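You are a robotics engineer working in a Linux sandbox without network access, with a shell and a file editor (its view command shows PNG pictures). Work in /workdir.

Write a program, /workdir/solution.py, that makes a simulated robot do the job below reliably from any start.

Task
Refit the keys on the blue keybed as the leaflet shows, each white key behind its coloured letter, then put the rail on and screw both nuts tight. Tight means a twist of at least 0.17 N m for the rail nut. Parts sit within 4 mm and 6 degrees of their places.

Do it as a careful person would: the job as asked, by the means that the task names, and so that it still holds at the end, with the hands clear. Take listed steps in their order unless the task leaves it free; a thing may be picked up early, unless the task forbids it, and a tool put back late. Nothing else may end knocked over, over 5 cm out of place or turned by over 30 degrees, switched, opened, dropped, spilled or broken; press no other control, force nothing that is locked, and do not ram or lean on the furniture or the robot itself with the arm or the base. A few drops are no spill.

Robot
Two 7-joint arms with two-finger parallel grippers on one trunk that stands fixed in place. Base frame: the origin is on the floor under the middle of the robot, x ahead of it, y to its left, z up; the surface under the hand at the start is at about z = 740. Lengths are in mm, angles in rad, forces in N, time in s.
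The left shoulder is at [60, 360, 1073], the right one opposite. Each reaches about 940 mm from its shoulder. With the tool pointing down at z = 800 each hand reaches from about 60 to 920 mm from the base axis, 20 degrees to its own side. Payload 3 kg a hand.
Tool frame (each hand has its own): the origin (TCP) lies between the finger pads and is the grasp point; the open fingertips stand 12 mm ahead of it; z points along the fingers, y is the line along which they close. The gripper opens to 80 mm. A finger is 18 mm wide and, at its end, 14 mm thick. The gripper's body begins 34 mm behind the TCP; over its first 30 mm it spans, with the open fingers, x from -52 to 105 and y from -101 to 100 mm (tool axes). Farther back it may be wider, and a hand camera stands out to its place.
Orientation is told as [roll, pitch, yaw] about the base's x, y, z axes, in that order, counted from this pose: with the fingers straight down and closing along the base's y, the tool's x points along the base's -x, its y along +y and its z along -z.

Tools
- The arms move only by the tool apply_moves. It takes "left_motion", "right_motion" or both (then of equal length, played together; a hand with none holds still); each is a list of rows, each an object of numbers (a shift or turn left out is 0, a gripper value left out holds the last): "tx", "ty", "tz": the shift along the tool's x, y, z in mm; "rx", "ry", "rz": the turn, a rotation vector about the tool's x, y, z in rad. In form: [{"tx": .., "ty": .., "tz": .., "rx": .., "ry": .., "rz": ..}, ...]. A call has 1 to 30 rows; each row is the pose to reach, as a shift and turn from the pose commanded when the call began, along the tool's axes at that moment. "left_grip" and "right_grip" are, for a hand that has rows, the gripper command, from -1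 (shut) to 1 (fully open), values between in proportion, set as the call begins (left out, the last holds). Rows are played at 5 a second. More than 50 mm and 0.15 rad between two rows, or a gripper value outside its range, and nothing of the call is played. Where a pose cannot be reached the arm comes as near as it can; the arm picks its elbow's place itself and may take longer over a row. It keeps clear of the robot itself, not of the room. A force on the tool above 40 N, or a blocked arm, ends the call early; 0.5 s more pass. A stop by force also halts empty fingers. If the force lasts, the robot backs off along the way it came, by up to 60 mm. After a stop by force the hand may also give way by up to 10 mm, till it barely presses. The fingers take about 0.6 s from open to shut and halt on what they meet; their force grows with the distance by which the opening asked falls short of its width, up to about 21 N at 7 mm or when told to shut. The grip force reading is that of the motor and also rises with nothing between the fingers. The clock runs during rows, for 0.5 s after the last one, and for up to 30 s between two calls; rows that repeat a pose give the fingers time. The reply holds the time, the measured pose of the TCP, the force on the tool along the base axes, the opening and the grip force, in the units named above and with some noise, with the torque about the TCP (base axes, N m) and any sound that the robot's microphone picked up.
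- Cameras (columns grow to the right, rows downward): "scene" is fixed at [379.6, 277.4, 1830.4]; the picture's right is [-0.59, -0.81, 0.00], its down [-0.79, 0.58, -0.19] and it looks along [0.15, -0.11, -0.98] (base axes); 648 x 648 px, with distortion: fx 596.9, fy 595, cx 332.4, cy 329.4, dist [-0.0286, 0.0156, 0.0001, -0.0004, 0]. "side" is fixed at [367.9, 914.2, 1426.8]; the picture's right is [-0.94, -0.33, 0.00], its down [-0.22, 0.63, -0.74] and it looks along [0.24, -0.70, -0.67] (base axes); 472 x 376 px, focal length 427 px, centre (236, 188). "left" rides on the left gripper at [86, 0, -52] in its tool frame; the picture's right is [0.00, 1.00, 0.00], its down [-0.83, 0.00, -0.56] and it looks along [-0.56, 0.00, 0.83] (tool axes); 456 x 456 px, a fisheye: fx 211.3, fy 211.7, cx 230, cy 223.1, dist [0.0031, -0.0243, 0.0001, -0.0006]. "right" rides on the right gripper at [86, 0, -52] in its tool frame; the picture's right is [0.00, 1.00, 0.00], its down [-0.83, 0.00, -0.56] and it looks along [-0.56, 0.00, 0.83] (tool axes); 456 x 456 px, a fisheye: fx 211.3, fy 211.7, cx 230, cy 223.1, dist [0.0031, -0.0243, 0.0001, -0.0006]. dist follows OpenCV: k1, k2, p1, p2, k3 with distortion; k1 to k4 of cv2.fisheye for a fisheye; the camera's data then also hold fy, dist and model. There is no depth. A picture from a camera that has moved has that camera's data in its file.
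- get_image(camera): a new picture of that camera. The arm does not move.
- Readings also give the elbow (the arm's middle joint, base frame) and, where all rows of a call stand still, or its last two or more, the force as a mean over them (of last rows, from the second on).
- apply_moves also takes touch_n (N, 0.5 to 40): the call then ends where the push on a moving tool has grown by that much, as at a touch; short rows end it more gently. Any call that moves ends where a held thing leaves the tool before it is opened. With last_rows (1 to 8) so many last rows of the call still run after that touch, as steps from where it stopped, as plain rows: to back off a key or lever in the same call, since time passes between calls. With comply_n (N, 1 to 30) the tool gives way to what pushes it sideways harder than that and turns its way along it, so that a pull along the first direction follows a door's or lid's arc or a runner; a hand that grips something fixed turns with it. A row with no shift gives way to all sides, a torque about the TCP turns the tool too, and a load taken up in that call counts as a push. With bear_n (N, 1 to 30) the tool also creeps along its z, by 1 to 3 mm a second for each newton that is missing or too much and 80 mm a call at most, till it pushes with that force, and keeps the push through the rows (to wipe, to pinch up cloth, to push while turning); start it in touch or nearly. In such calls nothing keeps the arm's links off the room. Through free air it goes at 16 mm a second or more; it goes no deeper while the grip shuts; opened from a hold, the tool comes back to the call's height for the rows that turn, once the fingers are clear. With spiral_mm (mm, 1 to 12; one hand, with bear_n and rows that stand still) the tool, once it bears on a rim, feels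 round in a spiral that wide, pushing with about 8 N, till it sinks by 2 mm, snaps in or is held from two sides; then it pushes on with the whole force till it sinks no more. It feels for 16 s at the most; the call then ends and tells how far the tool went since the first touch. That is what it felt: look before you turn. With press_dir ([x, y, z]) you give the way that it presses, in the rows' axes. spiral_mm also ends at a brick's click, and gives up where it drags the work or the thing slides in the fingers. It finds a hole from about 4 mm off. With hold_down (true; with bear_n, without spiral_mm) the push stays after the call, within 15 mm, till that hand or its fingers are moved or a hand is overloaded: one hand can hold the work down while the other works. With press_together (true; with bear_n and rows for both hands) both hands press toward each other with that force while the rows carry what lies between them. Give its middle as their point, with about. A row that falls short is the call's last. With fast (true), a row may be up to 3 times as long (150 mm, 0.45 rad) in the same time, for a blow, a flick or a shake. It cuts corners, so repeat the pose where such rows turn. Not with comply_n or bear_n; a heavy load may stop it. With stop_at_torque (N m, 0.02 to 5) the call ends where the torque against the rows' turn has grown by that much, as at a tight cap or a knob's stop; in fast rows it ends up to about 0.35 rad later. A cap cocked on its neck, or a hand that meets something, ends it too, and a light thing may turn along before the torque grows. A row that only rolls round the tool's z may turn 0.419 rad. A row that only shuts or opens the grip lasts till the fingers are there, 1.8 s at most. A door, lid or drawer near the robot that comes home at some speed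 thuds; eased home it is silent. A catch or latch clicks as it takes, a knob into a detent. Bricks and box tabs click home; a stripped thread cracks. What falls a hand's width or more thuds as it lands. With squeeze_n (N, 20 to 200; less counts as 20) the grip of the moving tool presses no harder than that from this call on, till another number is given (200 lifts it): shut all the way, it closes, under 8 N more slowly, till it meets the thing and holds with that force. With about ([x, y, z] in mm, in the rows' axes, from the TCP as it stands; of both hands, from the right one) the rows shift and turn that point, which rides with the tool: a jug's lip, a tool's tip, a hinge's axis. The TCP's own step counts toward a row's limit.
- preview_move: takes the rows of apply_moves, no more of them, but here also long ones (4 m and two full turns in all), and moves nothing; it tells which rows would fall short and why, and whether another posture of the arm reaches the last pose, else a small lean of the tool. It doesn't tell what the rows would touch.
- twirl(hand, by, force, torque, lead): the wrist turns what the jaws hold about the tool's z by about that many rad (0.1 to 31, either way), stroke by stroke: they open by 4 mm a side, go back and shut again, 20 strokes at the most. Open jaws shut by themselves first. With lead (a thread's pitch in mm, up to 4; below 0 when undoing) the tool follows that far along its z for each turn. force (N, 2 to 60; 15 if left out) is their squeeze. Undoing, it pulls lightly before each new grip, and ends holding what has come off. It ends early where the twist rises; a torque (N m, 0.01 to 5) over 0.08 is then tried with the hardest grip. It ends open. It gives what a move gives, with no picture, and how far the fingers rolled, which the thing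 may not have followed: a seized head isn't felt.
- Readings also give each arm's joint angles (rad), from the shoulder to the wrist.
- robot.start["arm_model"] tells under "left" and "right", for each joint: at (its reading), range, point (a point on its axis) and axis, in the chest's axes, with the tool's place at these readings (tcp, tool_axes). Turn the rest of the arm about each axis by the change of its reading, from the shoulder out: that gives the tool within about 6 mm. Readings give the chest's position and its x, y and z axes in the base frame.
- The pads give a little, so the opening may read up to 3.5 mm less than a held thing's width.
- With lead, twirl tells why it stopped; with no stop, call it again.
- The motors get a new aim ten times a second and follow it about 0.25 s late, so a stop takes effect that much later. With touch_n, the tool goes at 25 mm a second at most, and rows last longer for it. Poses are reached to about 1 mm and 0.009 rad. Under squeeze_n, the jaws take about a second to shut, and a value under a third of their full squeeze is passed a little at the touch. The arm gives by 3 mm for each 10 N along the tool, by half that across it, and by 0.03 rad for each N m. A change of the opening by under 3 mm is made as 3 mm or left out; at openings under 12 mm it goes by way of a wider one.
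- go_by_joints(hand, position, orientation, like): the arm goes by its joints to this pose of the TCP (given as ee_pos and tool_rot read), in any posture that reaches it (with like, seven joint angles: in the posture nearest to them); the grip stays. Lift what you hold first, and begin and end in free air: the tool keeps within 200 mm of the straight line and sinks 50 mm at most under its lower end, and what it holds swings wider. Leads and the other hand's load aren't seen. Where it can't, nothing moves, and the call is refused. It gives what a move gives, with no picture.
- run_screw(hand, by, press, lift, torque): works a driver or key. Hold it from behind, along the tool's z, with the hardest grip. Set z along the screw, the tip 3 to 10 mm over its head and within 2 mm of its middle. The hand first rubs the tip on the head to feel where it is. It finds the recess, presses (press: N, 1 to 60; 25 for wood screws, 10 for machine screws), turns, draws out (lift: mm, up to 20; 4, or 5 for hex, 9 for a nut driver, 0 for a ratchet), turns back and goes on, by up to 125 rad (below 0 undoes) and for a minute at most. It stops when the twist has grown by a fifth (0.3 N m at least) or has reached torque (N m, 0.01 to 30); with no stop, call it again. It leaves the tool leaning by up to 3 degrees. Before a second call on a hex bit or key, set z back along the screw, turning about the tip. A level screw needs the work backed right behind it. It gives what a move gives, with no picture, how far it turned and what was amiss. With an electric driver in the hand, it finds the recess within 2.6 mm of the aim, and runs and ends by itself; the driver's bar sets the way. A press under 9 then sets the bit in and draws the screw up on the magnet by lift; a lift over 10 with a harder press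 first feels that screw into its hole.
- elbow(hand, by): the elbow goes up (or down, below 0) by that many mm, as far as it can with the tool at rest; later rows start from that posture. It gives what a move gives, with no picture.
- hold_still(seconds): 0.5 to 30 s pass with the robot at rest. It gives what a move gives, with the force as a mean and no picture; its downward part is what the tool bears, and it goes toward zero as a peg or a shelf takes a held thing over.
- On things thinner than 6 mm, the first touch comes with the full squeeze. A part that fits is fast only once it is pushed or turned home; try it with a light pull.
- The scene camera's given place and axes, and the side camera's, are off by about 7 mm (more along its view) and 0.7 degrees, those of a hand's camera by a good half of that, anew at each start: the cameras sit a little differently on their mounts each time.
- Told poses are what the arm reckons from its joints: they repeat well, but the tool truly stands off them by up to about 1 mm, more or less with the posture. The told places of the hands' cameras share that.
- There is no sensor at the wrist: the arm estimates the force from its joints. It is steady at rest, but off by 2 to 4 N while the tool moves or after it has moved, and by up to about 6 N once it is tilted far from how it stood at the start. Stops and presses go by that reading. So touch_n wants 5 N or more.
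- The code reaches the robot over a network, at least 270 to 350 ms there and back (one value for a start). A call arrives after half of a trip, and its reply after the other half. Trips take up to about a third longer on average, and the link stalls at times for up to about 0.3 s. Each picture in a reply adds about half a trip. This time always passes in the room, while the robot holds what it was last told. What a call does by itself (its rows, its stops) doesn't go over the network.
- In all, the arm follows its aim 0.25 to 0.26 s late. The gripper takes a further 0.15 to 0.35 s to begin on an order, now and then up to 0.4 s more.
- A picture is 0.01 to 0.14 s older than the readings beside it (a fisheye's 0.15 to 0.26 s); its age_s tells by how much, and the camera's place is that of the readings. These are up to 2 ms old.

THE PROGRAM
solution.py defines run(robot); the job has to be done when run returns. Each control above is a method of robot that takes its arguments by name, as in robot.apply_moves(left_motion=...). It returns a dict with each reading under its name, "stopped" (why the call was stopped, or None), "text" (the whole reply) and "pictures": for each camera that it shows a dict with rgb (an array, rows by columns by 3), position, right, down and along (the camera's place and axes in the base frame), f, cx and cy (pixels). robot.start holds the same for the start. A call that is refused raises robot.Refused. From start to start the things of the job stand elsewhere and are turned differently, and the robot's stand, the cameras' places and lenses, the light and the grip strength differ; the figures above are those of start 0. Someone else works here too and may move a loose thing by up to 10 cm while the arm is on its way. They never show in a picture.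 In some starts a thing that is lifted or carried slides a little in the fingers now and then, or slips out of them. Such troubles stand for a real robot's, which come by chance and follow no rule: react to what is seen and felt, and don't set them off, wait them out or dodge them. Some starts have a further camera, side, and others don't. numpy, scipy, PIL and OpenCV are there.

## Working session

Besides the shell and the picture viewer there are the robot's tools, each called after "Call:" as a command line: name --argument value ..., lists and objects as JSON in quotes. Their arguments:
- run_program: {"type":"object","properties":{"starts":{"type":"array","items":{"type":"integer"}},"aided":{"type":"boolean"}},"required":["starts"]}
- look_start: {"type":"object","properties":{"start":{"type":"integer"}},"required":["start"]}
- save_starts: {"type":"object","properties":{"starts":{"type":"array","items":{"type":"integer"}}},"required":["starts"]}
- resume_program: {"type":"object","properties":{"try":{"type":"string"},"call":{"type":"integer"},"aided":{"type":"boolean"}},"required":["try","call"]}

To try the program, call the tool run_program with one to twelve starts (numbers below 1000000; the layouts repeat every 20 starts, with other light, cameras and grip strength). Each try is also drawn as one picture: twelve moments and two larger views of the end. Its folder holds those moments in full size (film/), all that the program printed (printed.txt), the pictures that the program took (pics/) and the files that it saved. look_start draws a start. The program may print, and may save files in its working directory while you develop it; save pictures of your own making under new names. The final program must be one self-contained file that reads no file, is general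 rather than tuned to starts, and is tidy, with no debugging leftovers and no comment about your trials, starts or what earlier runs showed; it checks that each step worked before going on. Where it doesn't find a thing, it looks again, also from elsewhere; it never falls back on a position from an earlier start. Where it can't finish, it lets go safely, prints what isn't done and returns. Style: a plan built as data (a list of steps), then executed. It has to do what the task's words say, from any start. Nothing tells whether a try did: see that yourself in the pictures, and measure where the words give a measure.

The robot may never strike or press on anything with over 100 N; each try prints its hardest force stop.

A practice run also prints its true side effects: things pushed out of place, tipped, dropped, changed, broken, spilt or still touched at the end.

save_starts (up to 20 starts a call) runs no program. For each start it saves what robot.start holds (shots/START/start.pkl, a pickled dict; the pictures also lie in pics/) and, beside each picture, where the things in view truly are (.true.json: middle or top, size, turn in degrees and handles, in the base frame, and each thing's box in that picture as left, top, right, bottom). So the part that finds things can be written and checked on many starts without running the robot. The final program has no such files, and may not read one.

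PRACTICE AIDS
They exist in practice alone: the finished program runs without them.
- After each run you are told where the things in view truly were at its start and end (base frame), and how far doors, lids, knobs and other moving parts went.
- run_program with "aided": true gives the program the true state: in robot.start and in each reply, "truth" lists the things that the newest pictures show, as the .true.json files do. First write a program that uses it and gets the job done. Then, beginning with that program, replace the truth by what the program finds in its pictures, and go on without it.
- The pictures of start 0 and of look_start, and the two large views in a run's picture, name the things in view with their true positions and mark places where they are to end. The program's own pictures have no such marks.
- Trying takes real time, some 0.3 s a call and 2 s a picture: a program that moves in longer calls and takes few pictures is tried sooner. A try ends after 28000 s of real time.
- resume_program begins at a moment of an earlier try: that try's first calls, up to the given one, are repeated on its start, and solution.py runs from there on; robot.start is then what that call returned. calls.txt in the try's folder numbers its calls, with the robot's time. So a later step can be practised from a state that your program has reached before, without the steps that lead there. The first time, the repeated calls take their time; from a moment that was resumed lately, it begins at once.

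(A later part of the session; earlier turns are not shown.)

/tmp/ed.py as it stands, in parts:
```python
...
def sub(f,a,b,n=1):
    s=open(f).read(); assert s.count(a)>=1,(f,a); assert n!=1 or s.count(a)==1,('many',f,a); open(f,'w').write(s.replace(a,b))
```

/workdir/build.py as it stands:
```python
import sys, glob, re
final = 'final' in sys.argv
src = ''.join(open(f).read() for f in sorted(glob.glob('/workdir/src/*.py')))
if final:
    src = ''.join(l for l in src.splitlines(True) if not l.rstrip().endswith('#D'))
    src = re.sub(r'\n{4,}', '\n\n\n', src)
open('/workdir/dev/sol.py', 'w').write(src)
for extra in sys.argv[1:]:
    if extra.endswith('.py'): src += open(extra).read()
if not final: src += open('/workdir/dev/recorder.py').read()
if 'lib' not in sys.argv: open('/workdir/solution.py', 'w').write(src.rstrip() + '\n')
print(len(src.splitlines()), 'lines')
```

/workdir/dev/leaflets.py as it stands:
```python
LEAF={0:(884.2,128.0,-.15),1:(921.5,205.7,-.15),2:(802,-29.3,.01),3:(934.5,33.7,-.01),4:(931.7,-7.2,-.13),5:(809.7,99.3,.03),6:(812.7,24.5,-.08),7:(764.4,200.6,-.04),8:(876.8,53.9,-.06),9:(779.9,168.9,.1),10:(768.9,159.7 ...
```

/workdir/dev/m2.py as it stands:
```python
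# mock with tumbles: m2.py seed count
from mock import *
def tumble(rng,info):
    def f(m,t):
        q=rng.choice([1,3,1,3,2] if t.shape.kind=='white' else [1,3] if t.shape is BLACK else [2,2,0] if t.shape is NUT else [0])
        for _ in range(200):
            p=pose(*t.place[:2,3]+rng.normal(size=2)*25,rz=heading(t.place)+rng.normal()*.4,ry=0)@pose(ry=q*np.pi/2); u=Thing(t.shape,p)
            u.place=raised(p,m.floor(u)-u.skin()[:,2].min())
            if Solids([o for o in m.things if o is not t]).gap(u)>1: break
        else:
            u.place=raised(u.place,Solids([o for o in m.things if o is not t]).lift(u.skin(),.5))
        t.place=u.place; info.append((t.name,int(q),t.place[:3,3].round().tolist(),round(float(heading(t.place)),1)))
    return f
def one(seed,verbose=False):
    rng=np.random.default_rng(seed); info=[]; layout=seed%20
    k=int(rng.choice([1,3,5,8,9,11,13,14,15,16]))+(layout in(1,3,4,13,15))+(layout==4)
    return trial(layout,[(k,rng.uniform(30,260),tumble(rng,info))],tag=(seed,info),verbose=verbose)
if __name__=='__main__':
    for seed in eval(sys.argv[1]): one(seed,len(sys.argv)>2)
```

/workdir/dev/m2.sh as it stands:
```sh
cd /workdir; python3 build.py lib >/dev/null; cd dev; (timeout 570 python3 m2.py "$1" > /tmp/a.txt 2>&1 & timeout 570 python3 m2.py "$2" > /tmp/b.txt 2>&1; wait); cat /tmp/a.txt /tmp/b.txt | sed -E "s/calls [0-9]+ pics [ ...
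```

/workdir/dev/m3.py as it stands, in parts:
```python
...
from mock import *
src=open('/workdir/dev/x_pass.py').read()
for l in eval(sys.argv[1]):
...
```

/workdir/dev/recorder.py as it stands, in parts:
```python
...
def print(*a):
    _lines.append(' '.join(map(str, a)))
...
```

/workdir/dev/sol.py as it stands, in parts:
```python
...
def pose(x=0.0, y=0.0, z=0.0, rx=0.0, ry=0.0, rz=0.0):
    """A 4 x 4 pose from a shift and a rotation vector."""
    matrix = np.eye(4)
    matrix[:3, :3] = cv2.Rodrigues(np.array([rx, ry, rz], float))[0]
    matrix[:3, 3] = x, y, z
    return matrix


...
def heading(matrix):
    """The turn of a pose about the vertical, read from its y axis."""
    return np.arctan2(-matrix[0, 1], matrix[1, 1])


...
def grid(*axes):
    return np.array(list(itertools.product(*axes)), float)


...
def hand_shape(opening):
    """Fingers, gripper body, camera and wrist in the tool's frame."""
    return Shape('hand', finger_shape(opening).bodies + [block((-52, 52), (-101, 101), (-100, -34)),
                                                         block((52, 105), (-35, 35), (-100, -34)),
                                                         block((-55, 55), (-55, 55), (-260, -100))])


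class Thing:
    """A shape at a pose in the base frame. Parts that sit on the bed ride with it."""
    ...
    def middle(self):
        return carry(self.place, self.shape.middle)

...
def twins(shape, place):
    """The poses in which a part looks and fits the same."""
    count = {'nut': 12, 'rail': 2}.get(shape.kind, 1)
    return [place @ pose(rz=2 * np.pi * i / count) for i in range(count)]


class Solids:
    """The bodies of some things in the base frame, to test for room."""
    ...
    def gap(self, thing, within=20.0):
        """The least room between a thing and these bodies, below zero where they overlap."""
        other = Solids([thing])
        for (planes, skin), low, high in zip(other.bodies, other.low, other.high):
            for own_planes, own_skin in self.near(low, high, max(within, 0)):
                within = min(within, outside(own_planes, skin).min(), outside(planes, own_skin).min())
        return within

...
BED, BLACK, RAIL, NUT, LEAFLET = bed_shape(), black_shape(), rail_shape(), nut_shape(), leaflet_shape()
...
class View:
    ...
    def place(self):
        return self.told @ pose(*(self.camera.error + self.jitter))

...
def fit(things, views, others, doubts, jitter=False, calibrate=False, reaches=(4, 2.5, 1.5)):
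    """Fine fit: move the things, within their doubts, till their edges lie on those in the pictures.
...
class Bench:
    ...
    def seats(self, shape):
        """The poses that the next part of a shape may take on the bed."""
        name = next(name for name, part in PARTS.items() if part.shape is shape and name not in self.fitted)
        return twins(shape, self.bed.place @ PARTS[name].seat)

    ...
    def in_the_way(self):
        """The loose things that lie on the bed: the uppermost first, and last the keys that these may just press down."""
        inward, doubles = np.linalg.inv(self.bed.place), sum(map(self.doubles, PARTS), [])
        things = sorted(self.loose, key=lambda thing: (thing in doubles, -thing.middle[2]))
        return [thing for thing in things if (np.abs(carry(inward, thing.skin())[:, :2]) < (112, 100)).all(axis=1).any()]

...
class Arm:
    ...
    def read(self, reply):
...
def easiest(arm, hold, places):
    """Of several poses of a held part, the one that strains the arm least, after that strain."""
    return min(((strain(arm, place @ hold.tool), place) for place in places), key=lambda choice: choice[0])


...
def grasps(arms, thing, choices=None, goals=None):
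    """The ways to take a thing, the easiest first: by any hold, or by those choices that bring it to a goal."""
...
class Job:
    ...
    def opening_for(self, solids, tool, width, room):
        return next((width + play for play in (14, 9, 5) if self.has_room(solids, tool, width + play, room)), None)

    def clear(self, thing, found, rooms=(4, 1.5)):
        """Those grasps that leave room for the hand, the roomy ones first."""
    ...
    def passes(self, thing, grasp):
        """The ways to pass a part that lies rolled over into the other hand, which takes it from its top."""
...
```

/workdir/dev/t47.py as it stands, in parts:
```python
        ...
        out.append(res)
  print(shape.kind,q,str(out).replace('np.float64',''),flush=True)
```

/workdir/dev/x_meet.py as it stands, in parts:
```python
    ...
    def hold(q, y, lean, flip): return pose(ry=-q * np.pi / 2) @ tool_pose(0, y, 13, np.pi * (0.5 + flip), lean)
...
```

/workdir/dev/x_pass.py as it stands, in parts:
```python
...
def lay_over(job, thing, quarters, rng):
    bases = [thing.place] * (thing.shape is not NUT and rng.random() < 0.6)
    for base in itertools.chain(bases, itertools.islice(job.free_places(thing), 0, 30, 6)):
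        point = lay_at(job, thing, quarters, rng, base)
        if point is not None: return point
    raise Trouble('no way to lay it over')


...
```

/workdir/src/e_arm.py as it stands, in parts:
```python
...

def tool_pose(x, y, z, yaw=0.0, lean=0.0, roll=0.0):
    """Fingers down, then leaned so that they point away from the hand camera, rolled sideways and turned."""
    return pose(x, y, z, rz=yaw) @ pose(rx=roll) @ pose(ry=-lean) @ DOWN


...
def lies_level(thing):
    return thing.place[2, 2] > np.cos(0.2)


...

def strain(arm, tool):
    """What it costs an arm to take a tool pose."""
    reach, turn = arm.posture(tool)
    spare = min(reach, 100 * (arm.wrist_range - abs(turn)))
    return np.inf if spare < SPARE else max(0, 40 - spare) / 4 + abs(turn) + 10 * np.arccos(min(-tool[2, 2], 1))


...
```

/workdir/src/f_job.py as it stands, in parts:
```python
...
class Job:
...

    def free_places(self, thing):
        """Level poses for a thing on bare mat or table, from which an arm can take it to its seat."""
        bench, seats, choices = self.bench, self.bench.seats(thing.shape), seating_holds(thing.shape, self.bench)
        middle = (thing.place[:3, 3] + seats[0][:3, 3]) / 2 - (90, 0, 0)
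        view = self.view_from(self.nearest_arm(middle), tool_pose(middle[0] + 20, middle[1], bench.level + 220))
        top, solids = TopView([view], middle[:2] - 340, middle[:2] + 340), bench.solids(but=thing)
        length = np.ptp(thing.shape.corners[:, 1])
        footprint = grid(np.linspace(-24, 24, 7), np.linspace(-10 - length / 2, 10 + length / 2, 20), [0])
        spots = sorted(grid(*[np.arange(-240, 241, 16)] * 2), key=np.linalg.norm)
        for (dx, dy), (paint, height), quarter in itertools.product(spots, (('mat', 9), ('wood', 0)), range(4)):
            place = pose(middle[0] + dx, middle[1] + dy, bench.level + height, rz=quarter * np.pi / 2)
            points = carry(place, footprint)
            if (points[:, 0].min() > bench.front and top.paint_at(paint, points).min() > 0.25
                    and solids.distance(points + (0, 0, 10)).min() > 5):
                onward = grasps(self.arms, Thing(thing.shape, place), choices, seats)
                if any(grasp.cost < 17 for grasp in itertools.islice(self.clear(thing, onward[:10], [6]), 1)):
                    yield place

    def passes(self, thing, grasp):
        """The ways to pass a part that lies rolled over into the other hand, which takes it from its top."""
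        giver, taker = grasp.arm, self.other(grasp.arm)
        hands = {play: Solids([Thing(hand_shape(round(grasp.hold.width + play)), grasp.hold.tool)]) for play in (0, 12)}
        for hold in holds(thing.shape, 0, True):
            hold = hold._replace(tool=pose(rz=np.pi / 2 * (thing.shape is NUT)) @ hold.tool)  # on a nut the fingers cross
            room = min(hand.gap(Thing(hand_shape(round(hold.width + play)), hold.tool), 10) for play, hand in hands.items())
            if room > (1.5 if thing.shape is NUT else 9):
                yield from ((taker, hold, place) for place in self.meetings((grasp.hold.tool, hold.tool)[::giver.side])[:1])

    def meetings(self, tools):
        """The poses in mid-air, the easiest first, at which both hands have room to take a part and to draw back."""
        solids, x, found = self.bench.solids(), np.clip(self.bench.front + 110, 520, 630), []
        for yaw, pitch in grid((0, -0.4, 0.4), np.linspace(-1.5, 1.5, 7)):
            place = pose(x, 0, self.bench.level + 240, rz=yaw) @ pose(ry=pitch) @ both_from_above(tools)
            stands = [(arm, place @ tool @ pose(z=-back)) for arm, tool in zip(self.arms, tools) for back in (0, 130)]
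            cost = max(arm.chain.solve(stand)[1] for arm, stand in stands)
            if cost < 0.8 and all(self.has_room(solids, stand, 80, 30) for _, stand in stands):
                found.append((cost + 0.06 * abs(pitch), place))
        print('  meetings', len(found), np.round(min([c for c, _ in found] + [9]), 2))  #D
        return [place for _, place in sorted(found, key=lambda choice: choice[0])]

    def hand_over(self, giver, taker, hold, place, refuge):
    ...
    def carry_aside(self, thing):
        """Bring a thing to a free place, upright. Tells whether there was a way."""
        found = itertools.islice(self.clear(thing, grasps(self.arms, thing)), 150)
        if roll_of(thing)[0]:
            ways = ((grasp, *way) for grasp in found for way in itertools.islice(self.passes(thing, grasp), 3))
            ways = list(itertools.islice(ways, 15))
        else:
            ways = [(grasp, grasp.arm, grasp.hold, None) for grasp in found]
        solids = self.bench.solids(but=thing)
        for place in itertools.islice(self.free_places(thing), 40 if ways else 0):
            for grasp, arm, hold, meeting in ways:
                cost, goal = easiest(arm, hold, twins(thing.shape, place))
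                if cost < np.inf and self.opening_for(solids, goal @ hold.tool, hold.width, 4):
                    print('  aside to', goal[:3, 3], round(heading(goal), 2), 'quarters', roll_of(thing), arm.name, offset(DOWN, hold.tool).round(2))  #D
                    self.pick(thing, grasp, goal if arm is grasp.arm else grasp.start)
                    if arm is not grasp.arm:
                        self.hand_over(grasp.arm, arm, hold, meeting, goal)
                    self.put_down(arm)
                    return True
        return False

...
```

```bash
cd /workdir/dev; cat > m4.py <<'E'
from m2 import *
import signal
class Stop(BaseException): pass
def h(*a): raise Stop()
signal.signal(signal.SIGALRM,h); signal.alarm(int(sys.argv[2]))
import mock
lines=[]
class P:
    def __setattr__(s,k,v): pass
_t=mock.trial
sol.print=print
mock.sol=P()
try: one(int(sys.argv[1]))
except Stop: traceback.print_exc(limit=-6)
E
(python3 m4.py 110 100 > /tmp/a.txt 2>&1 & python3 m4.py 113 100 > /tmp/b.txt 2>&1; wait); for f in a b; do awk '/slipped/,0' /tmp/$f.txt | uniq -c | cut -c1-170 | head -40; done
```

```text
      1 fit the black key F sharp: the part slipped out of the fingers
      1 fit the black key F sharp 1 301
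      1   look again [578.061  20.371 795.423]
      1   pick left moved [-0.  0.  0.  0.  0. -0.] match 0.9 hold [  0.    37.   -23.5    0.     0.    -1.57] spare 80
      1   between [-0.  0.  0.  0.  0. -0.] 0.9
      1   grip 11.7 41
      1   held [-0. -0.  0.  0.  0. -0.] 0.9 bed [-0.  0.  0.  0.  0.  0.] 0.9
      1   down: rise 11.5 left [ 0. -0.  0.] z 802.0 F [0, 0, 0]
      1   seated True None bed 0.9
      1 fit the black key G sharp 0 347
      1   pick right moved [0. 0. 0. 0. 0. 0.] match 0.9 hold [  0.    37.   -24.25  -0.09  -0.09  -1.57] spare 118
      1   between [0. 0. 0. 0. 0. 0.] 0.9
      1   grip 11.2 41
      1   held [-0.  0.  0.  0. -0.  0.] 0.9 bed [-0.  0.  0.  0.  0.  0.] 0.9
      1   down: rise 11.7 left [ 0. -0. -0.] z 803.0 F [0, 0, 0]
      1   seated True None bed 0.9
      1 fit the black key A sharp 0 381
      1   stroke right [-618.26   -0.22 -773.      0.      0.     -1.55] [-24.   1.   0.] 2.5
      3   STOP right [618.257  -0.223 773.25 ] the force on the tool changed [0, 0, 0]
      1   stroked [ 0.   0.  -2.5  0.   0.   0. ] [0, 0, 0]
      1   look again [606.26    0.048 755.   ]
      1   stroke right [-618.26   -0.22 -773.      0.      0.     -1.55] [-24.   1.   0.] 2.5
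      3   STOP right [618.257  -0.223 773.25 ] the force on the tool changed [0, 0, 0]
      1   stroked [ 0.   0.  -2.5  0.   0.  -0. ] [0, 0, 0]
      1   look again [606.26    0.048 755.   ]
      1   stroke right [-618.26   -0.22 -773.      0.      0.     -1.55] [-24.   1.   0.] 2.5
      3   STOP right [618.257  -0.223 773.25 ] the force on the tool changed [0, 0, 0]
      1   stroked [ 0.   0.  -2.5  0.   0.  -0. ] [0, 0, 0]
      1   look again [606.26    0.048 755.   ]
      1   stroke right [-618.26   -0.22 -773.      0.      0.     -1.55] [-24.   1.   0.] 2.5
      3   STOP right [618.257  -0.223 773.25 ] the force on the tool changed [0, 0, 0]
      1   stroked [ 0.   0.  -2.5  0.   0.  -0. ] [0, 0, 0]
      1   look again [606.26    0.048 755.   ]
      1 fit the white key G: the part slipped out of the fingers
      1 fit the white key G 1 206
      1   look again [701.754 512.314 795.045]
      2   meetings 3 0.71
      1   meetings 6 0.62
      1   meetings 3 0.72
      1   meetings 8 0.4
      1   meetings 3 0.72
      1   meetings 2 0.76
      1   meetings 2 0.8
      1   meetings 3 0.72
      3   meetings 2 0.76
      1   meetings 3 0.74
      1   meetings 8 0.4
      1   meetings 3 0.72
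      1   stroke left [-765.47  564.61 -771.13    0.      0.     -0.24] [16.  4.  0.] 2.5
      3   STOP left [765.475 564.614 771.38 ] the force on the tool changed [0, 0, 0]
      1   stroked [ 0.   0.  -2.5  0.   0.   0. ] [0, 0, 0]
      1   look again [773.247 566.512 751.25 ]
      2   meetings 3 0.71
      1   meetings 6 0.62
      1   meetings 3 0.72
      1   meetings 8 0.4
      1   meetings 3 0.72
      1   meetings 2 0.76
      1   meetings 2 0.8
      1   meetings 3 0.72
      3   meetings 2 0.76
      1   meetings 3 0.74
      1   meetings 8 0.4
      1   meetings 3 0.72
      1   stroke left [-765.47  564.61 -771.13    0.      0.     -0.24] [16.  4.  0.] 2.5
      3   STOP left [765.475 564.614 771.38 ] the force on the tool changed [0, 0, 0]
      1   stroked [ 0.   0.  -2.5  0.   0.  -0. ] [0, 0, 0]
      1   look again [773.247 566.512 751.25 ]
      2   meetings 3 0.71
      1   meetings 6 0.62
      1   meetings 3 0.72
      1   meetings 8 0.4
      1   meetings 3 0.72
```

```bash
cd /workdir; python3 - <<'E'
exec(open('/tmp/ed.py').read())
f='src/f_job.py'
sub(f,'''    def free_places(self, thing):
        """Level poses for a thing on bare mat or table, from which an arm can take it to its seat."""
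''','''    def free_places(self, thing, arm):
        """Level poses for a thing on bare mat or table, near an arm, from which the thing can be taken to its seat."""
''')
sub(f,'''        middle = (thing.place[:3, 3] + seats[0][:3, 3]) / 2 - (90, 0, 0)
''','''        middle = (thing.place[:3, 3] + seats[0][:3, 3]) / 2 - (90, 0, 0)
        middle[1] = arm.side * max(arm.side * middle[1], -40)
''')
sub(f,'''        for place in itertools.islice(self.free_places(thing), 40 if ways else 0):
''','''        for place in itertools.islice(self.free_places(thing, ways[0][1]), 60) if ways else ():
''')
sub('dev/x_pass.py',"job.free_places(thing)","job.free_places(thing, job.arms[int(thing.middle[1] > 0)])")
E
grep -n "def carry_aside" -A24 src/f_job.py | head -30; bash dev/m2.sh "[113,111]+list(range(115,122))" "range(122,134)"
```

```text
318:    def carry_aside(self, thing):
319-        """Bring a thing to a free place, upright. Tells whether there was a way."""
320-        found = itertools.islice(self.clear(thing, grasps(self.arms, thing)), 150)
321-        if roll_of(thing)[0]:
322-            ways = ((grasp, *way) for grasp in found for way in itertools.islice(self.passes(thing, grasp), 3))
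323-            ways = list(itertools.islice(ways, 15))
324-        else:
325-            ways = [(grasp, grasp.arm, grasp.hold, None) for grasp in found]
326-        solids = self.bench.solids(but=thing)
327-        for place in itertools.islice(self.free_places(thing, ways[0][1]), 60) if ways else ():
328-            for grasp, arm, hold, meeting in ways:
329-                cost, goal = easiest(arm, hold, twins(thing.shape, place))
330-                if cost < np.inf and self.opening_for(solids, goal @ hold.tool, hold.width, 4):
331-                    print('  aside to', goal[:3, 3], round(heading(goal), 2), 'quarters', roll_of(thing), arm.name, offset(DOWN, hold.tool).round(2))  #D
332-                    self.pick(thing, grasp, goal if arm is grasp.arm else grasp.start)
333-                    if arm is not grasp.arm:
334-                        self.hand_over(grasp.arm, arm, hold, meeting, goal)
335-                    self.put_down(arm)
336-                    return True
337-        return False
338-
339-    def stroke(self, thing, points, shift, press=0.0):
340-        """Set shut fingertips at one of some points and move them level. Tells whether there was a way."""
341-        solids, yaw = self.bench.solids(but=thing), np.arctan2(shift[1], shift[0])
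342-        edge = 9 * (press > 0)  # leaning fingers press with their lower edge
(113, [('teal', 1, [763, 574, 751], -1.3)]) FAILED seated 4 carries 6 spare 18 cpu 550 [" G: left ['hand-teal'] touch=6", " G: left ['hand-teal'] touch=15"] [' G: the part cannot be brought to its seat', ' G: the part cannot be brought to its seat', ' G: the part cannot be brought to its seat']
(122, [('nut', 0, [731, -334, 749], -2)]) OK seated 16 carries 17 spare 25 cpu 18 [] []
(123, [('red', 3, [662, -235, 760], -1.5)]) OK seated 16 carries 21 spare 13 cpu 32 [] []
(124, [('nut', 0, [674, -267, 749], -0.9)]) OK seated 16 carries 20 spare 14 cpu 23 [] []
(125, [('black', 3, [593, 362, 755], -1.9)]) OK seated 16 carries 20 spare 28 cpu 35 [] []
(126, [('pink', 1, [621, 137, 799], -0.8)]) OK seated 16 carries 19 spare 38 cpu 33 [] []
(127, [('black', 1, [544, 381, 755], -2)]) OK seated 16 carries 19 spare 26 cpu 28 [] []
(128, [('rail', 0, [751, 296, 749], 0.6)]) OK seated 16 carries 17 spare 14 cpu 19 [] []
(129, [('black', 1, [528, 3, 755], -1.3)]) OK seated 16 carries 19 spare 36 cpu 28 [] []
(130, [('rail', 0, [661, 455, 749], 0)]) OK seated 16 carries 17 spare 20 cpu 17 [] []
(131, [('black', 3, [508, 489, 755], -1.8)]) OK seated 16 carries 19 spare 22 cpu 29 [] []
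(132, [('nut', 2, [629, -283, 763], -0.8)]) OK seated 16 carries 19 spare 43 cpu 26 ["put the right nut on: left ['hand-hand'] touch=None"] []
(133, [('black', 3, [623, -118, 755], -1.1)]) OK seated 16 carries 22 spare 18 cpu 35 [] []
```

```bash
cd /workdir/dev; cat > m5.py <<'E'
from m2 import *
import os
_fp=Job.free_places
def ca(self,thing):
    found=list(itertools.islice(self.clear(thing, grasps(self.arms, thing)), 150))
    ways=((g,*w) for g in found for w in itertools.islice(self.passes(thing,g),3)); ways=list(itertools.islice(ways,15))
    print('front',round(self.bench.front),'grasps',len(found),'ways',[(a.name[0],round(h.tool[1,3]),round(float(h.cost),1)) for g,a,h,m in ways])
    P=list(itertools.islice(self.free_places(thing,ways[0][1]),60)); print('places',len(P),[(round(p[0,3]),round(p[1,3]),round(heading(p),1)) for p in P[:12]])
    solids=self.bench.solids(but=thing); n=[0,0]
    for p in P:
        for g,a,h,m in ways:
            c,goal=easiest(a,h,twins(thing.shape,p)); n[0]+=c<np.inf; n[1]+=bool(c<np.inf and self.opening_for(solids,goal@h.tool,h.width,4))
    print('reach, room',n); sys.stdout.flush(); os._exit(0)
Job.carry_aside=ca
one(int(sys.argv[1]))
E
timeout 200 python3 m5.py 113 | sed 's/np.float64//g' | cut -c1-700; timeout 200 python3 m2.py "[132]" v | awk '/slipped/,0' | grep -v meetings | head -24 | cut -c1-170
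```

```text
front 548 grasps 150 ways [('r', -83, 12.1), ('r', -72, 10.9), ('r', -83, 11.8), ('r', -83, 12.1), ('r', -83, 25.8), ('r', -83, 26.1), ('r', 83, 9.8), ('r', 83, 23.8), ('r', 83, 23.8), ('r', 83, 8.1), ('r', 72, 8.7), ('r', 83, 8.8), ('r', 83, 9.8), ('r', 83, 10.1), ('r', 83, 23.8)]
places 0 []
reach, room [0, 0]
12 (132, [('nut', 2, [629.0, -283.0, 763.0], -0.8)]) OK seated 16 clock 939 calls 371 pics 96 carries 19 spare 43 cpu 27 ["put the right nut on: left ['hand-hand'] touch=
find the keybed and the parts 0 0
leaflet [791.  22. 740.] -0.12 0.9
survey [560. -17. 740.] -1.588 [array([0., 0., 0., 0., 0., 0.]), array([0., 0., 0., 0., 0., 0.])] missing []
have the keybed within reach 0 49
fit the white key C 0 49
  pick right moved [0. 0. 0. 0. 0. 0.] match 0.9 hold [  4.7   10.   -23.5    0.     0.    -1.57] spare 189
  between [0. 0. 0. 0. 0. 0.] 0.9
  grip 12.7 41
  held [ 0. -0.  0. -0.  0.  0.] 0.9 bed [-0.  0.  0.  0.  0.  0.] 0.9
  down: rise 11.5 left [ 0. -0.  0.] z 802.0 F [0, 0, 0]
  seated True None bed 0.9
fit the white key D 0 78
  pick left moved [0. 0. 0. 0. 0. 0.] match 0.9 hold [  0.    10.   -23.5    0.     0.    -1.57] spare 201
  between [0. 0. 0. 0. 0. 0.] 0.9
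  grip 12.7 41
  held [ 0. -0. -0.  0. -0. -0.] 0.9 bed [-0.  0.  0.  0.  0.  0.] 0.9
  down: rise 11.5 left [-0. -0.  0.] z 802.0 F [0, 0, 0]
  seated True None bed 0.9
fit the white key E 0 106
  pick left moved [0. 0. 0. 0. 0. 0.] match 0.9 hold [ -4.7   10.   -23.5    0.     0.    -1.57] spare 170
  between [0. 0. 0. 0. 0. 0.] 0.9
  grip 12.7 41
  held [ 0. -0.  0.  0. -0. -0.] 0.9 bed [-0.  0.  0.  0.  0.  0.] 0.9
```

```bash
cd /workdir; python3 - <<'E'
exec(open('/tmp/ed.py').read())
f='src/f_job.py'
sub(f,'''        """Level poses for a thing on bare mat or table, near an arm, from which the thing can be taken to its seat."""
''','''        """Level poses for a thing on bare mat or table near an arm: first those from which it is easy to fit."""
''')
sub(f,'''        spots = sorted(grid(*[np.arange(-240, 241, 16)] * 2), key=np.linalg.norm)
''','''        spots, awkward = sorted(grid(*[np.arange(-240, 241, 16)] * 2), key=np.linalg.norm), []
''')
sub(f,'''                if any(grasp.cost < 17 for grasp in itertools.islice(self.clear(thing, onward[:10], [6]), 1)):
                    yield place
''','''                cost = next((grasp.cost for grasp in self.clear(thing, onward[:10], [6])), np.inf)
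                if cost < 17:
                    yield place
                elif cost < np.inf or not lies_level(thing) or thing in bench.in_the_way():
                    awkward.append((cost, place))
        yield from cheapest_first(awkward)
''')
sub(f,'''        return [place for _, place in sorted(found, key=lambda choice: choice[0])]
''','''        return cheapest_first(found)
''')
sub(f,'''itertools.islice(self.free_places(thing, ways[0][1]), 60) if ways else ():''','''self.free_places(thing, ways[0][1]) if ways else ():''')
sub(f,'''        hands = {play: Solids([Thing(hand_shape(round(grasp.hold.width + play)), grasp.hold.tool)]) for play in (0, 12)}
''','''        least = 1.5 if thing.shape is NUT else 9
''')
sub(f,'''            room = min(hand.gap(Thing(hand_shape(round(hold.width + play)), hold.tool), 10) for play, hand in hands.items())
            if room > (1.5 if thing.shape is NUT else 9):
''','''            if all(Solids([hand_in(shut)]).gap(hand_in(other, play, back), 10) > least
                   for play, back in ((0, 0), (12, 0), (12, 10), (12, 20))
                   for shut, other in ((grasp.hold, hold), (hold, grasp.hold))):
''')
e='src/e_arm.py'
sub(e,'''def tool_pose(''','''def cheapest_first(choices):
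    """Of pairs of a cost and a choice, the choices in order."""
    return [choice for _, choice in sorted(choices, key=lambda pair: pair[0])]


def tool_pose(''')
sub(e,'''def strain(arm, tool):''','''def hand_in(hold, play=0, back=0):
    """The hand in a part's frame, opened wider than the part by some play and drawn back by some way."""
    return Thing(hand_shape(round(hold.width + play)), hold.tool @ pose(z=-back))


def strain(arm, tool):''')
E
sed -i 's/timeout 570/timeout 280/g' dev/m2.sh; bash dev/m2.sh "[113,111,115,116,117]" "[132,118,119,120,121]"
```

```text
(132, [('nut', 2, [629, -283, 763], -0.8)]) OK seated 16 carries 19 spare 43 cpu 25 ["put the right nut on: left ['hand-hand'] touch=None"] []
(118, [('pink', 2, [547, 301, 760], -1.4)]) OK seated 16 carries 19 spare 14 cpu 23 [] []
(119, [('black', 3, [579, 325, 755], -1.6)]) OK seated 16 carries 19 spare 21 cpu 27 [] []
(120, [('pink', 2, [579, 413, 769], -1)]) OK seated 16 carries 20 spare 14 cpu 25 [] []
(121, [('teal', 3, [628, 544, 760], -1.8)]) OK seated 16 carries 23 spare 13 cpu 29 [] []
```

```bash
cd /workdir; python3 build.py; rm -rf src_030; cp -r src src_030; tail -5 solution.py; grep -c "def run" solution.py; python3 -c "import ast;ast.parse(open('solution.py').read())"
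```

```text
1971 lines
    finally:
        open('log.txt', 'w').write('\n'.join(_lines) + '\n')
        _b.print('\n'.join(l[:110] for l in _lines if l[:1] not in ' T' and ': ' in l)[-700:])
        _b.print('real', round(_time.time() - t), 'cpu', round(_time.process_time() - c))
        _pickle.dump(_LOG, open('rec.pkl', 'wb'))
2
```

Call:
run_program --starts '[251,261,263,264,271,273,275,277]'

```text
start 251: the program ran to its end; ended at 1006 s after 385 calls; force stops 0; side effects: none; picture: runs/030_start251/film.png
truly, at the start (base frame, mm): blue keybed middle [604.0, 214.0, 781.0], turned -88.0 degrees; red dot key middle [520.0, -77.0, 759.0], turned -90.0 degrees; black key middle [576.0, 570.0, 764.0], turned -96.0 degrees; orange dot key middle [523.0, 530.0, 759.0], turned -92.0 degrees; black key middle [546.0, -30.0, 764.0], turned -90.0 degrees; yellow dot key middle [517.0, 389.0, 759.0], turned -92.0 degrees; green dot key middle [520.0, -217.0, 759.0], turned -90.0 degrees; black key middle [545.0, 435.0, 764.0], turned -92.0 degrees; teal dot key middle [526.0, 624.0, 759.0], turned -92.0 degrees; black key middle [546.0, -171.0, 764.0], turned -90.0 degrees; blue dot key middle [520.0, 17.0, 759.0], turned -90.0 degrees; black key middle [680.0, -44.0, 764.0], turned 0.0 degrees; purple dot key middle [520.0, -124.0, 759.0], turned -90.0 degrees; pink dot key middle [521.0, 483.0, 759.0], turned -92.0 degrees; key rail middle [682.0, 501.0, 763.0], turned -92.0 degrees; rail nut middle [680.0, -160.0, 756.0], turned -90.0 degrees
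truly, at the end (base frame, mm): blue keybed middle [604.0, 214.0, 781.0], turned -88.0 degrees; red dot key middle [609.0, 296.0, 777.0], turned -88.0 degrees; black key middle [635.0, 287.0, 782.0], turned -88.0 degrees; orange dot key middle [609.0, 273.0, 777.0], turned -88.0 degrees; black key middle [637.0, 218.0, 782.0], turned -88.0 degrees; yellow dot key middle [610.0, 249.0, 777.0], turned -88.0 degrees; green dot key middle [611.0, 226.0, 777.0], turned -88.0 degrees; black key middle [636.0, 259.0, 782.0], turned -88.0 degrees; teal dot key middle [612.0, 202.0, 777.0], turned -88.0 degrees; black key middle [638.0, 191.0, 782.0], turned -88.0 degrees; blue dot key middle [613.0, 179.0, 777.0], turned -88.0 degrees; black key middle [640.0, 165.0, 782.0], turned -89.0 degrees; purple dot key middle [613.0, 155.0, 777.0], turned -88.0 degrees; pink dot key middle [614.0, 132.0, 777.0], turned -88.0 degrees; key rail middle [686.0, 217.0, 805.0], turned -88.0 degrees; rail nut middle [683.0, 324.0, 818.0], turned -74.0 degrees
fit the white key C: the part slipped out of the fingers
real 1104 cpu 79

start 261: the program ran to its end; ended at 1131 s after 442 calls; force stops 0; side effects: none; picture: runs/030_start261/film.png
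truly, at the start (base frame, mm): blue keybed middle [749.0, 195.0, 781.0], turned -95.0 degrees; red dot key middle [670.0, -77.0, 759.0], turned -90.0 degrees; black key middle [671.0, 578.0, 764.0], turned -88.0 degrees; orange dot key middle [647.0, 531.0, 759.0], turned -88.0 degrees; black key middle [696.0, -30.0, 764.0], turned -90.0 degrees; yellow dot key middle [651.0, 390.0, 759.0], turned -88.0 degrees; green dot key middle [670.0, -218.0, 759.0], turned -90.0 degrees; black key middle [675.0, 437.0, 764.0], turned -88.0 degrees; teal dot key middle [644.0, 625.0, 759.0], turned -88.0 degrees; black key middle [696.0, -171.0, 764.0], turned -90.0 degrees; blue dot key middle [670.0, 17.0, 759.0], turned -90.0 degrees; black key middle [830.0, -44.0, 764.0], turned 0.0 degrees; purple dot key middle [670.0, -124.0, 759.0], turned -90.0 degrees; pink dot key middle [648.0, 484.0, 759.0], turned -88.0 degrees; key rail middle [807.0, 512.0, 763.0], turned -88.0 degrees; rail nut middle [830.0, -160.0, 756.0], turned -90.0 degrees
truly, at the end (base frame, mm): blue keybed middle [732.0, 198.0, 781.0], turned -101.0 degrees; red dot key middle [755.0, 278.0, 777.0], turned -101.0 degrees; black key middle [778.0, 263.0, 782.0], turned -101.0 degrees; orange dot key middle [750.0, 254.0, 777.0], turned -101.0 degrees; black key middle [766.0, 194.0, 782.0], turned -101.0 degrees; yellow dot key middle [746.0, 231.0, 777.0], turned -101.0 degrees; green dot key middle [741.0, 208.0, 777.0], turned -101.0 degrees; black key middle [773.0, 236.0, 782.0], turned -101.0 degrees; teal dot key middle [738.0, 185.0, 777.0], turned -101.0 degrees; black key middle [756.0, 142.0, 782.0], turned -101.0 degrees; blue dot key middle [732.0, 162.0, 777.0], turned -101.0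 degrees; black key middle [761.0, 168.0, 782.0], turned -101.0 degrees; purple dot key middle [729.0, 139.0, 777.0], turned -101.0 degrees; pink dot key middle [723.0, 116.0, 777.0], turned -101.0 degrees; key rail middle [813.0, 182.0, 805.0], turned -101.0 degrees; rail nut middle [834.0, 288.0, 818.0], turned -132.0 degrees

real 1193 cpu 71

start 263: the program ran to its end; ended at 1202 s after 481 calls; force stops 0; side effects: none; picture: runs/030_start263/film.png
truly, at the start (base frame, mm): blue keybed middle [717.0, 44.0, 781.0], turned -92.0 degrees; red dot key middle [670.0, -227.0, 759.0], turned -90.0 degrees; black key middle [698.0, 427.0, 764.0], turned -90.0 degrees; orange dot key middle [672.0, 380.0, 759.0], turned -90.0 degrees; black key middle [696.0, -180.0, 764.0], turned -90.0 degrees; yellow dot key middle [671.0, 239.0, 759.0], turned -90.0 degrees; green dot key middle [670.0, -367.0, 759.0], turned -90.0 degrees; black key middle [697.0, 286.0, 764.0], turned -90.0 degrees; teal dot key middle [672.0, 474.0, 759.0], turned -90.0 degrees; black key middle [696.0, -321.0, 764.0], turned -90.0 degrees; blue dot key middle [670.0, -133.0, 759.0], turned -90.0 degrees; black key middle [830.0, -194.0, 764.0], turned 0.0 degrees; purple dot key middle [670.0, -274.0, 759.0], turned -90.0 degrees; pink dot key middle [672.0, 333.0, 759.0], turned -90.0 degrees; key rail middle [832.0, 356.0, 763.0], turned -90.0 degrees; rail nut middle [830.0, -310.0, 756.0], turned -90.0 degrees
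truly, at the end (base frame, mm): blue keybed middle [714.0, 41.0, 781.0], turned -94.0 degrees; red dot key middle [727.0, 123.0, 777.0], turned -94.0 degrees; black key middle [753.0, 111.0, 782.0], turned -94.0 degrees; orange dot key middle [725.0, 99.0, 777.0], turned -94.0 degrees; black key middle [746.0, 15.0, 782.0], turned -94.0 degrees; yellow dot key middle [723.0, 76.0, 777.0], turned -94.0 degrees; green dot key middle [722.0, 52.0, 777.0], turned -94.0 degrees; black key middle [750.0, 83.0, 782.0], turned -94.0 degrees; teal dot key middle [720.0, 29.0, 777.0], turned -94.0 degrees; black key middle [748.0, 42.0, 782.0], turned -94.0 degrees; blue dot key middle [718.0, 6.0, 777.0], turned -94.0 degrees; black key middle [743.0, -11.0, 782.0], turned -94.0 degrees; purple dot key middle [716.0, -18.0, 777.0], turned -94.0 degrees; pink dot key middle [715.0, -41.0, 777.0], turned -94.0 degrees; key rail middle [797.0, 36.0, 805.0], turned -94.0 degrees; rail nut middle [804.0, 143.0, 818.0], turned -151.0 degrees
fit the white key F: the part slipped out of the fingers
real 1244 cpu 77

start 264: the program ran to its end; ended at 1199 s after 458 calls; force stops 0; side effects: none; picture: runs/030_start264/film.png
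truly, at the start (base frame, mm): blue keybed middle [748.0, -14.0, 781.0], turned -92.0 degrees; red dot key middle [670.0, -277.0, 759.0], turned -90.0 degrees; black key middle [671.0, 379.0, 764.0], turned -87.0 degrees; orange dot key middle [647.0, 331.0, 759.0], turned -87.0 degrees; black key middle [696.0, -230.0, 764.0], turned -90.0 degrees; yellow dot key middle [653.0, 190.0, 759.0], turned -87.0 degrees; green dot key middle [670.0, -417.0, 759.0], turned -90.0 degrees; black key middle [677.0, 238.0, 764.0], turned -87.0 degrees; teal dot key middle [643.0, 425.0, 759.0], turned -87.0 degrees; black key middle [696.0, -371.0, 764.0], turned -90.0 degrees; blue dot key middle [670.0, -183.0, 759.0], turned -90.0 degrees; black key middle [830.0, -244.0, 764.0], turned 0.0 degrees; purple dot key middle [670.0, -324.0, 759.0], turned -90.0 degrees; pink dot key middle [649.0, 284.0, 759.0], turned -87.0 degrees; key rail middle [808.0, 314.0, 763.0], turned -87.0 degrees; rail nut middle [830.0, -360.0, 756.0], turned -90.0 degrees
truly, at the end (base frame, mm): blue keybed middle [723.0, -19.0, 781.0], turned -88.0 degrees; red dot key middle [727.0, 64.0, 777.0], turned -88.0 degrees; black key middle [753.0, 55.0, 782.0], turned -88.0 degrees; orange dot key middle [728.0, 40.0, 777.0], turned -88.0 degrees; black key middle [757.0, -41.0, 782.0], turned -88.0 degrees; yellow dot key middle [730.0, 17.0, 777.0], turned -88.0 degrees; green dot key middle [730.0, -7.0, 777.0], turned -88.0 degrees; black key middle [755.0, 27.0, 782.0], turned -88.0 degrees; teal dot key middle [731.0, -30.0, 777.0], turned -88.0 degrees; black key middle [756.0, -14.0, 782.0], turned -88.0 degrees; blue dot key middle [732.0, -54.0, 777.0], turned -88.0 degrees;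 black key middle [759.0, -68.0, 782.0], turned -88.0 degrees; purple dot key middle [732.0, -77.0, 777.0], turned -88.0 degrees; pink dot key middle [734.0, -100.0, 777.0], turned -88.0 degrees; key rail middle [806.0, -15.0, 805.0], turned -88.0 degrees; rail nut middle [801.0, 92.0, 818.0], turned -151.0 degrees
fit the white key D: the part slipped out of the fingers
fit the white key A: the part slipped out of the fingers
real 1236 cpu 80

start 271: the program ran to its end; ended at 1171 s after 416 calls; force stops 0; side effects: none; picture: runs/030_start271/film.png
truly, at the start (base frame, mm): blue keybed middle [604.0, 214.0, 781.0], turned -88.0 degrees; red dot key middle [520.0, -77.0, 759.0], turned -90.0 degrees; black key middle [576.0, 570.0, 764.0], turned -96.0 degrees; orange dot key middle [523.0, 530.0, 759.0], turned -92.0 degrees; black key middle [546.0, -30.0, 764.0], turned -90.0 degrees; yellow dot key middle [517.0, 389.0, 759.0], turned -92.0 degrees; green dot key middle [520.0, -218.0, 759.0], turned -90.0 degrees; black key middle [545.0, 435.0, 764.0], turned -92.0 degrees; teal dot key middle [526.0, 624.0, 759.0], turned -92.0 degrees; black key middle [546.0, -171.0, 764.0], turned -90.0 degrees; blue dot key middle [520.0, 17.0, 759.0], turned -90.0 degrees; black key middle [680.0, -44.0, 764.0], turned 0.0 degrees; purple dot key middle [520.0, -124.0, 759.0], turned -90.0 degrees; pink dot key middle [521.0, 483.0, 759.0], turned -92.0 degrees; key rail middle [682.0, 501.0, 763.0], turned -92.0 degrees; rail nut middle [680.0, -160.0, 756.0], turned -90.0 degrees
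truly, at the end (base frame, mm): blue keybed middle [603.0, 216.0, 781.0], turned -87.0 degrees; red dot key middle [607.0, 299.0, 777.0], turned -87.0 degrees; black key middle [633.0, 291.0, 782.0], turned -87.0 degrees; orange dot key middle [608.0, 275.0, 777.0], turned -87.0 degrees; black key middle [636.0, 221.0, 782.0], turned -87.0 degrees; yellow dot key middle [610.0, 252.0, 777.0], turned -87.0 degrees; green dot key middle [610.0, 228.0, 777.0], turned -87.0 degrees; black key middle [635.0, 262.0, 782.0], turned -87.0 degrees; teal dot key middle [612.0, 205.0, 777.0], turned -87.0 degrees; black key middle [637.0, 194.0, 782.0], turned -87.0 degrees; blue dot key middle [612.0, 182.0, 777.0], turned -87.0 degrees; black key middle [639.0, 168.0, 782.0], turned -87.0 degrees; purple dot key middle [614.0, 158.0, 777.0], turned -87.0 degrees; pink dot key middle [615.0, 134.0, 777.0], turned -87.0 degrees; key rail middle [685.0, 220.0, 805.0], turned -87.0 degrees; rail nut middle [681.0, 328.0, 818.0], turned -77.0 degrees
screw the left nut tight: the nut does not resist enough
real 1275 cpu 71

start 273: the program ran to its end; ended at 1414 s after 543 calls; force stops 0; side effects: none; picture: runs/030_start273/film.png
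truly, at the start (base frame, mm): blue keybed middle [738.0, 111.0, 781.0], turned -93.0 degrees; red dot key middle [673.0, -179.0, 759.0], turned -92.0 degrees; black key middle [696.0, 471.0, 764.0], turned -90.0 degrees; orange dot key middle [670.0, 424.0, 759.0], turned -90.0 degrees; black key middle [701.0, -133.0, 764.0], turned -92.0 degrees; yellow dot key middle [670.0, 283.0, 759.0], turned -90.0 degrees; green dot key middle [666.0, -320.0, 759.0], turned -92.0 degrees; black key middle [696.0, 330.0, 764.0], turned -90.0 degrees; teal dot key middle [704.0, 532.0, 759.0], turned -87.0 degrees; black key middle [694.0, -274.0, 764.0], turned -92.0 degrees; blue dot key middle [677.0, -85.0, 759.0], turned -92.0 degrees; black key middle [834.0, -154.0, 764.0], turned -2.0 degrees; purple dot key middle [670.0, -226.0, 759.0], turned -92.0 degrees; pink dot key middle [670.0, 377.0, 759.0], turned -90.0 degrees; key rail middle [830.0, 400.0, 763.0], turned -90.0 degrees; rail nut middle [829.0, -270.0, 756.0], turned -92.0 degrees
truly, at the end (base frame, mm): blue keybed middle [711.0, 110.0, 781.0], turned -103.0 degrees; red dot key middle [737.0, 189.0, 777.0], turned -103.0 degrees; black key middle [761.0, 173.0, 782.0], turned -103.0 degrees; orange dot key middle [732.0, 166.0, 777.0], turned -103.0 degrees; black key middle [744.0, 106.0, 782.0], turned -103.0 degrees; yellow dot key middle [728.0, 143.0, 777.0], turned -103.0 degrees; green dot key middle [722.0, 120.0, 777.0], turned -103.0 degrees; black key middle [754.0, 146.0, 782.0], turned -103.0 degrees; teal dot key middle [715.0, 97.0, 777.0], turned -103.0 degrees; black key middle [739.0, 80.0, 782.0], turned -103.0 degrees; blue dot key middle [710.0, 74.0, 777.0], turned -103.0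 degrees; black key middle [732.0, 54.0, 782.0], turned -104.0 degrees; purple dot key middle [706.0, 51.0, 777.0], turned -103.0 degrees; pink dot key middle [700.0, 28.0, 777.0], turned -103.0 degrees; key rail middle [791.0, 91.0, 805.0], turned -103.0 degrees; rail nut middle [817.0, 196.0, 818.0], turned -90.0 degrees
fit the white key F: the part slipped out of the fingers
fit the white key high C: the part slipped out of the fingers
fit the white key high C: the part slipped out of the fingers
fit the white key high C: the part slipped out of the fingers
real 1445 cpu 92

start 275: the program ran to its end; ended at 1193 s after 457 calls; force stops 0; side effects: none; picture: runs/030_start275/film.png
truly, at the start (base frame, mm): blue keybed middle [692.0, 101.0, 781.0], turned -88.0 degrees; red dot key middle [620.0, -177.0, 759.0], turned -90.0 degrees; black key middle [618.0, 474.0, 764.0], turned -87.0 degrees; orange dot key middle [594.0, 426.0, 759.0], turned -87.0 degrees; black key middle [646.0, -130.0, 764.0], turned -90.0 degrees; yellow dot key middle [600.0, 285.0, 759.0], turned -87.0 degrees; green dot key middle [620.0, -318.0, 759.0], turned -90.0 degrees; black key middle [624.0, 333.0, 764.0], turned -87.0 degrees; teal dot key middle [590.0, 520.0, 759.0], turned -87.0 degrees; black key middle [646.0, -271.0, 764.0], turned -90.0 degrees; blue dot key middle [620.0, -83.0, 759.0], turned -90.0 degrees; black key middle [780.0, -144.0, 764.0], turned 0.0 degrees; purple dot key middle [620.0, -224.0, 759.0], turned -90.0 degrees; pink dot key middle [596.0, 379.0, 759.0], turned -87.0 degrees; key rail middle [755.0, 410.0, 763.0], turned -87.0 degrees; rail nut middle [780.0, -260.0, 756.0], turned -90.0 degrees
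truly, at the end (base frame, mm): blue keybed middle [684.0, 99.0, 781.0], turned -92.0 degrees; red dot key middle [694.0, 181.0, 777.0], turned -92.0 degrees; black key middle [720.0, 170.0, 782.0], turned -92.0 degrees; orange dot key middle [693.0, 158.0, 777.0], turned -92.0 degrees; black key middle [717.0, 101.0, 782.0], turned -91.0 degrees; yellow dot key middle [693.0, 134.0, 777.0], turned -92.0 degrees; green dot key middle [692.0, 110.0, 777.0], turned -92.0 degrees; black key middle [720.0, 142.0, 782.0], turned -92.0 degrees; teal dot key middle [692.0, 87.0, 777.0], turned -92.0 degrees; black key middle [716.0, 48.0, 782.0], turned -92.0 degrees; blue dot key middle [690.0, 63.0, 777.0], turned -92.0 degrees; black key middle [717.0, 74.0, 782.0], turned -92.0 degrees; purple dot key middle [689.0, 40.0, 777.0], turned -92.0 degrees; pink dot key middle [689.0, 16.0, 777.0], turned -92.0 degrees; key rail middle [767.0, 97.0, 805.0], turned -92.0 degrees; rail nut middle [770.0, 204.0, 818.0], turned -91.0 degrees
put the right nut on: the part slipped out of the fingers
real 1287 cpu 78

start 277: the program ran to its end; ended at 1106 s after 414 calls; force stops 0; side effects: none; picture: runs/030_start277/film.png
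truly, at the start (base frame, mm): blue keybed middle [676.0, 100.0, 781.0], turned -87.0 degrees; red dot key middle [620.0, -177.0, 759.0], turned -90.0 degrees; black key middle [646.0, 470.0, 764.0], turned -90.0 degrees; orange dot key middle [620.0, 423.0, 759.0], turned -90.0 degrees; black key middle [646.0, -130.0, 764.0], turned -90.0 degrees; yellow dot key middle [620.0, 282.0, 759.0], turned -90.0 degrees; green dot key middle [620.0, -318.0, 759.0], turned -90.0 degrees; black key middle [646.0, 329.0, 764.0], turned -90.0 degrees; teal dot key middle [620.0, 517.0, 759.0], turned -90.0 degrees; black key middle [646.0, -271.0, 764.0], turned -90.0 degrees; blue dot key middle [620.0, -83.0, 759.0], turned -90.0 degrees; black key middle [780.0, -144.0, 764.0], turned 0.0 degrees; purple dot key middle [620.0, -224.0, 759.0], turned -90.0 degrees; pink dot key middle [602.0, 372.0, 759.0], turned 82.0 degrees; key rail middle [780.0, 400.0, 763.0], turned -90.0 degrees; rail nut middle [780.0, -260.0, 756.0], turned -90.0 degrees
truly, at the end (base frame, mm): blue keybed middle [673.0, 98.0, 781.0], turned -88.0 degrees; red dot key middle [678.0, 180.0, 777.0], turned -88.0 degrees; black key middle [703.0, 172.0, 782.0], turned -88.0 degrees; orange dot key middle [679.0, 157.0, 777.0], turned -88.0 degrees; black key middle [708.0, 103.0, 782.0], turned -88.0 degrees; yellow dot key middle [680.0, 134.0, 777.0], turned -88.0 degrees; green dot key middle [680.0, 110.0, 777.0], turned -88.0 degrees; black key middle [705.0, 144.0, 782.0], turned -88.0 degrees; teal dot key middle [681.0, 86.0, 777.0], turned -88.0 degrees; black key middle [709.0, 49.0, 782.0], turned -88.0 degrees; blue dot key middle [683.0, 63.0, 777.0], turned -88.0 degrees;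 black key middle [708.0, 76.0, 782.0], turned -88.0 degrees; purple dot key middle [683.0, 40.0, 777.0], turned -88.0 degrees; pink dot key middle [684.0, 16.0, 777.0], turned -88.0 degrees; key rail middle [756.0, 101.0, 805.0], turned -88.0 degrees; rail nut middle [752.0, 209.0, 818.0], turned -105.0 degrees

real 1168 cpu 70
```

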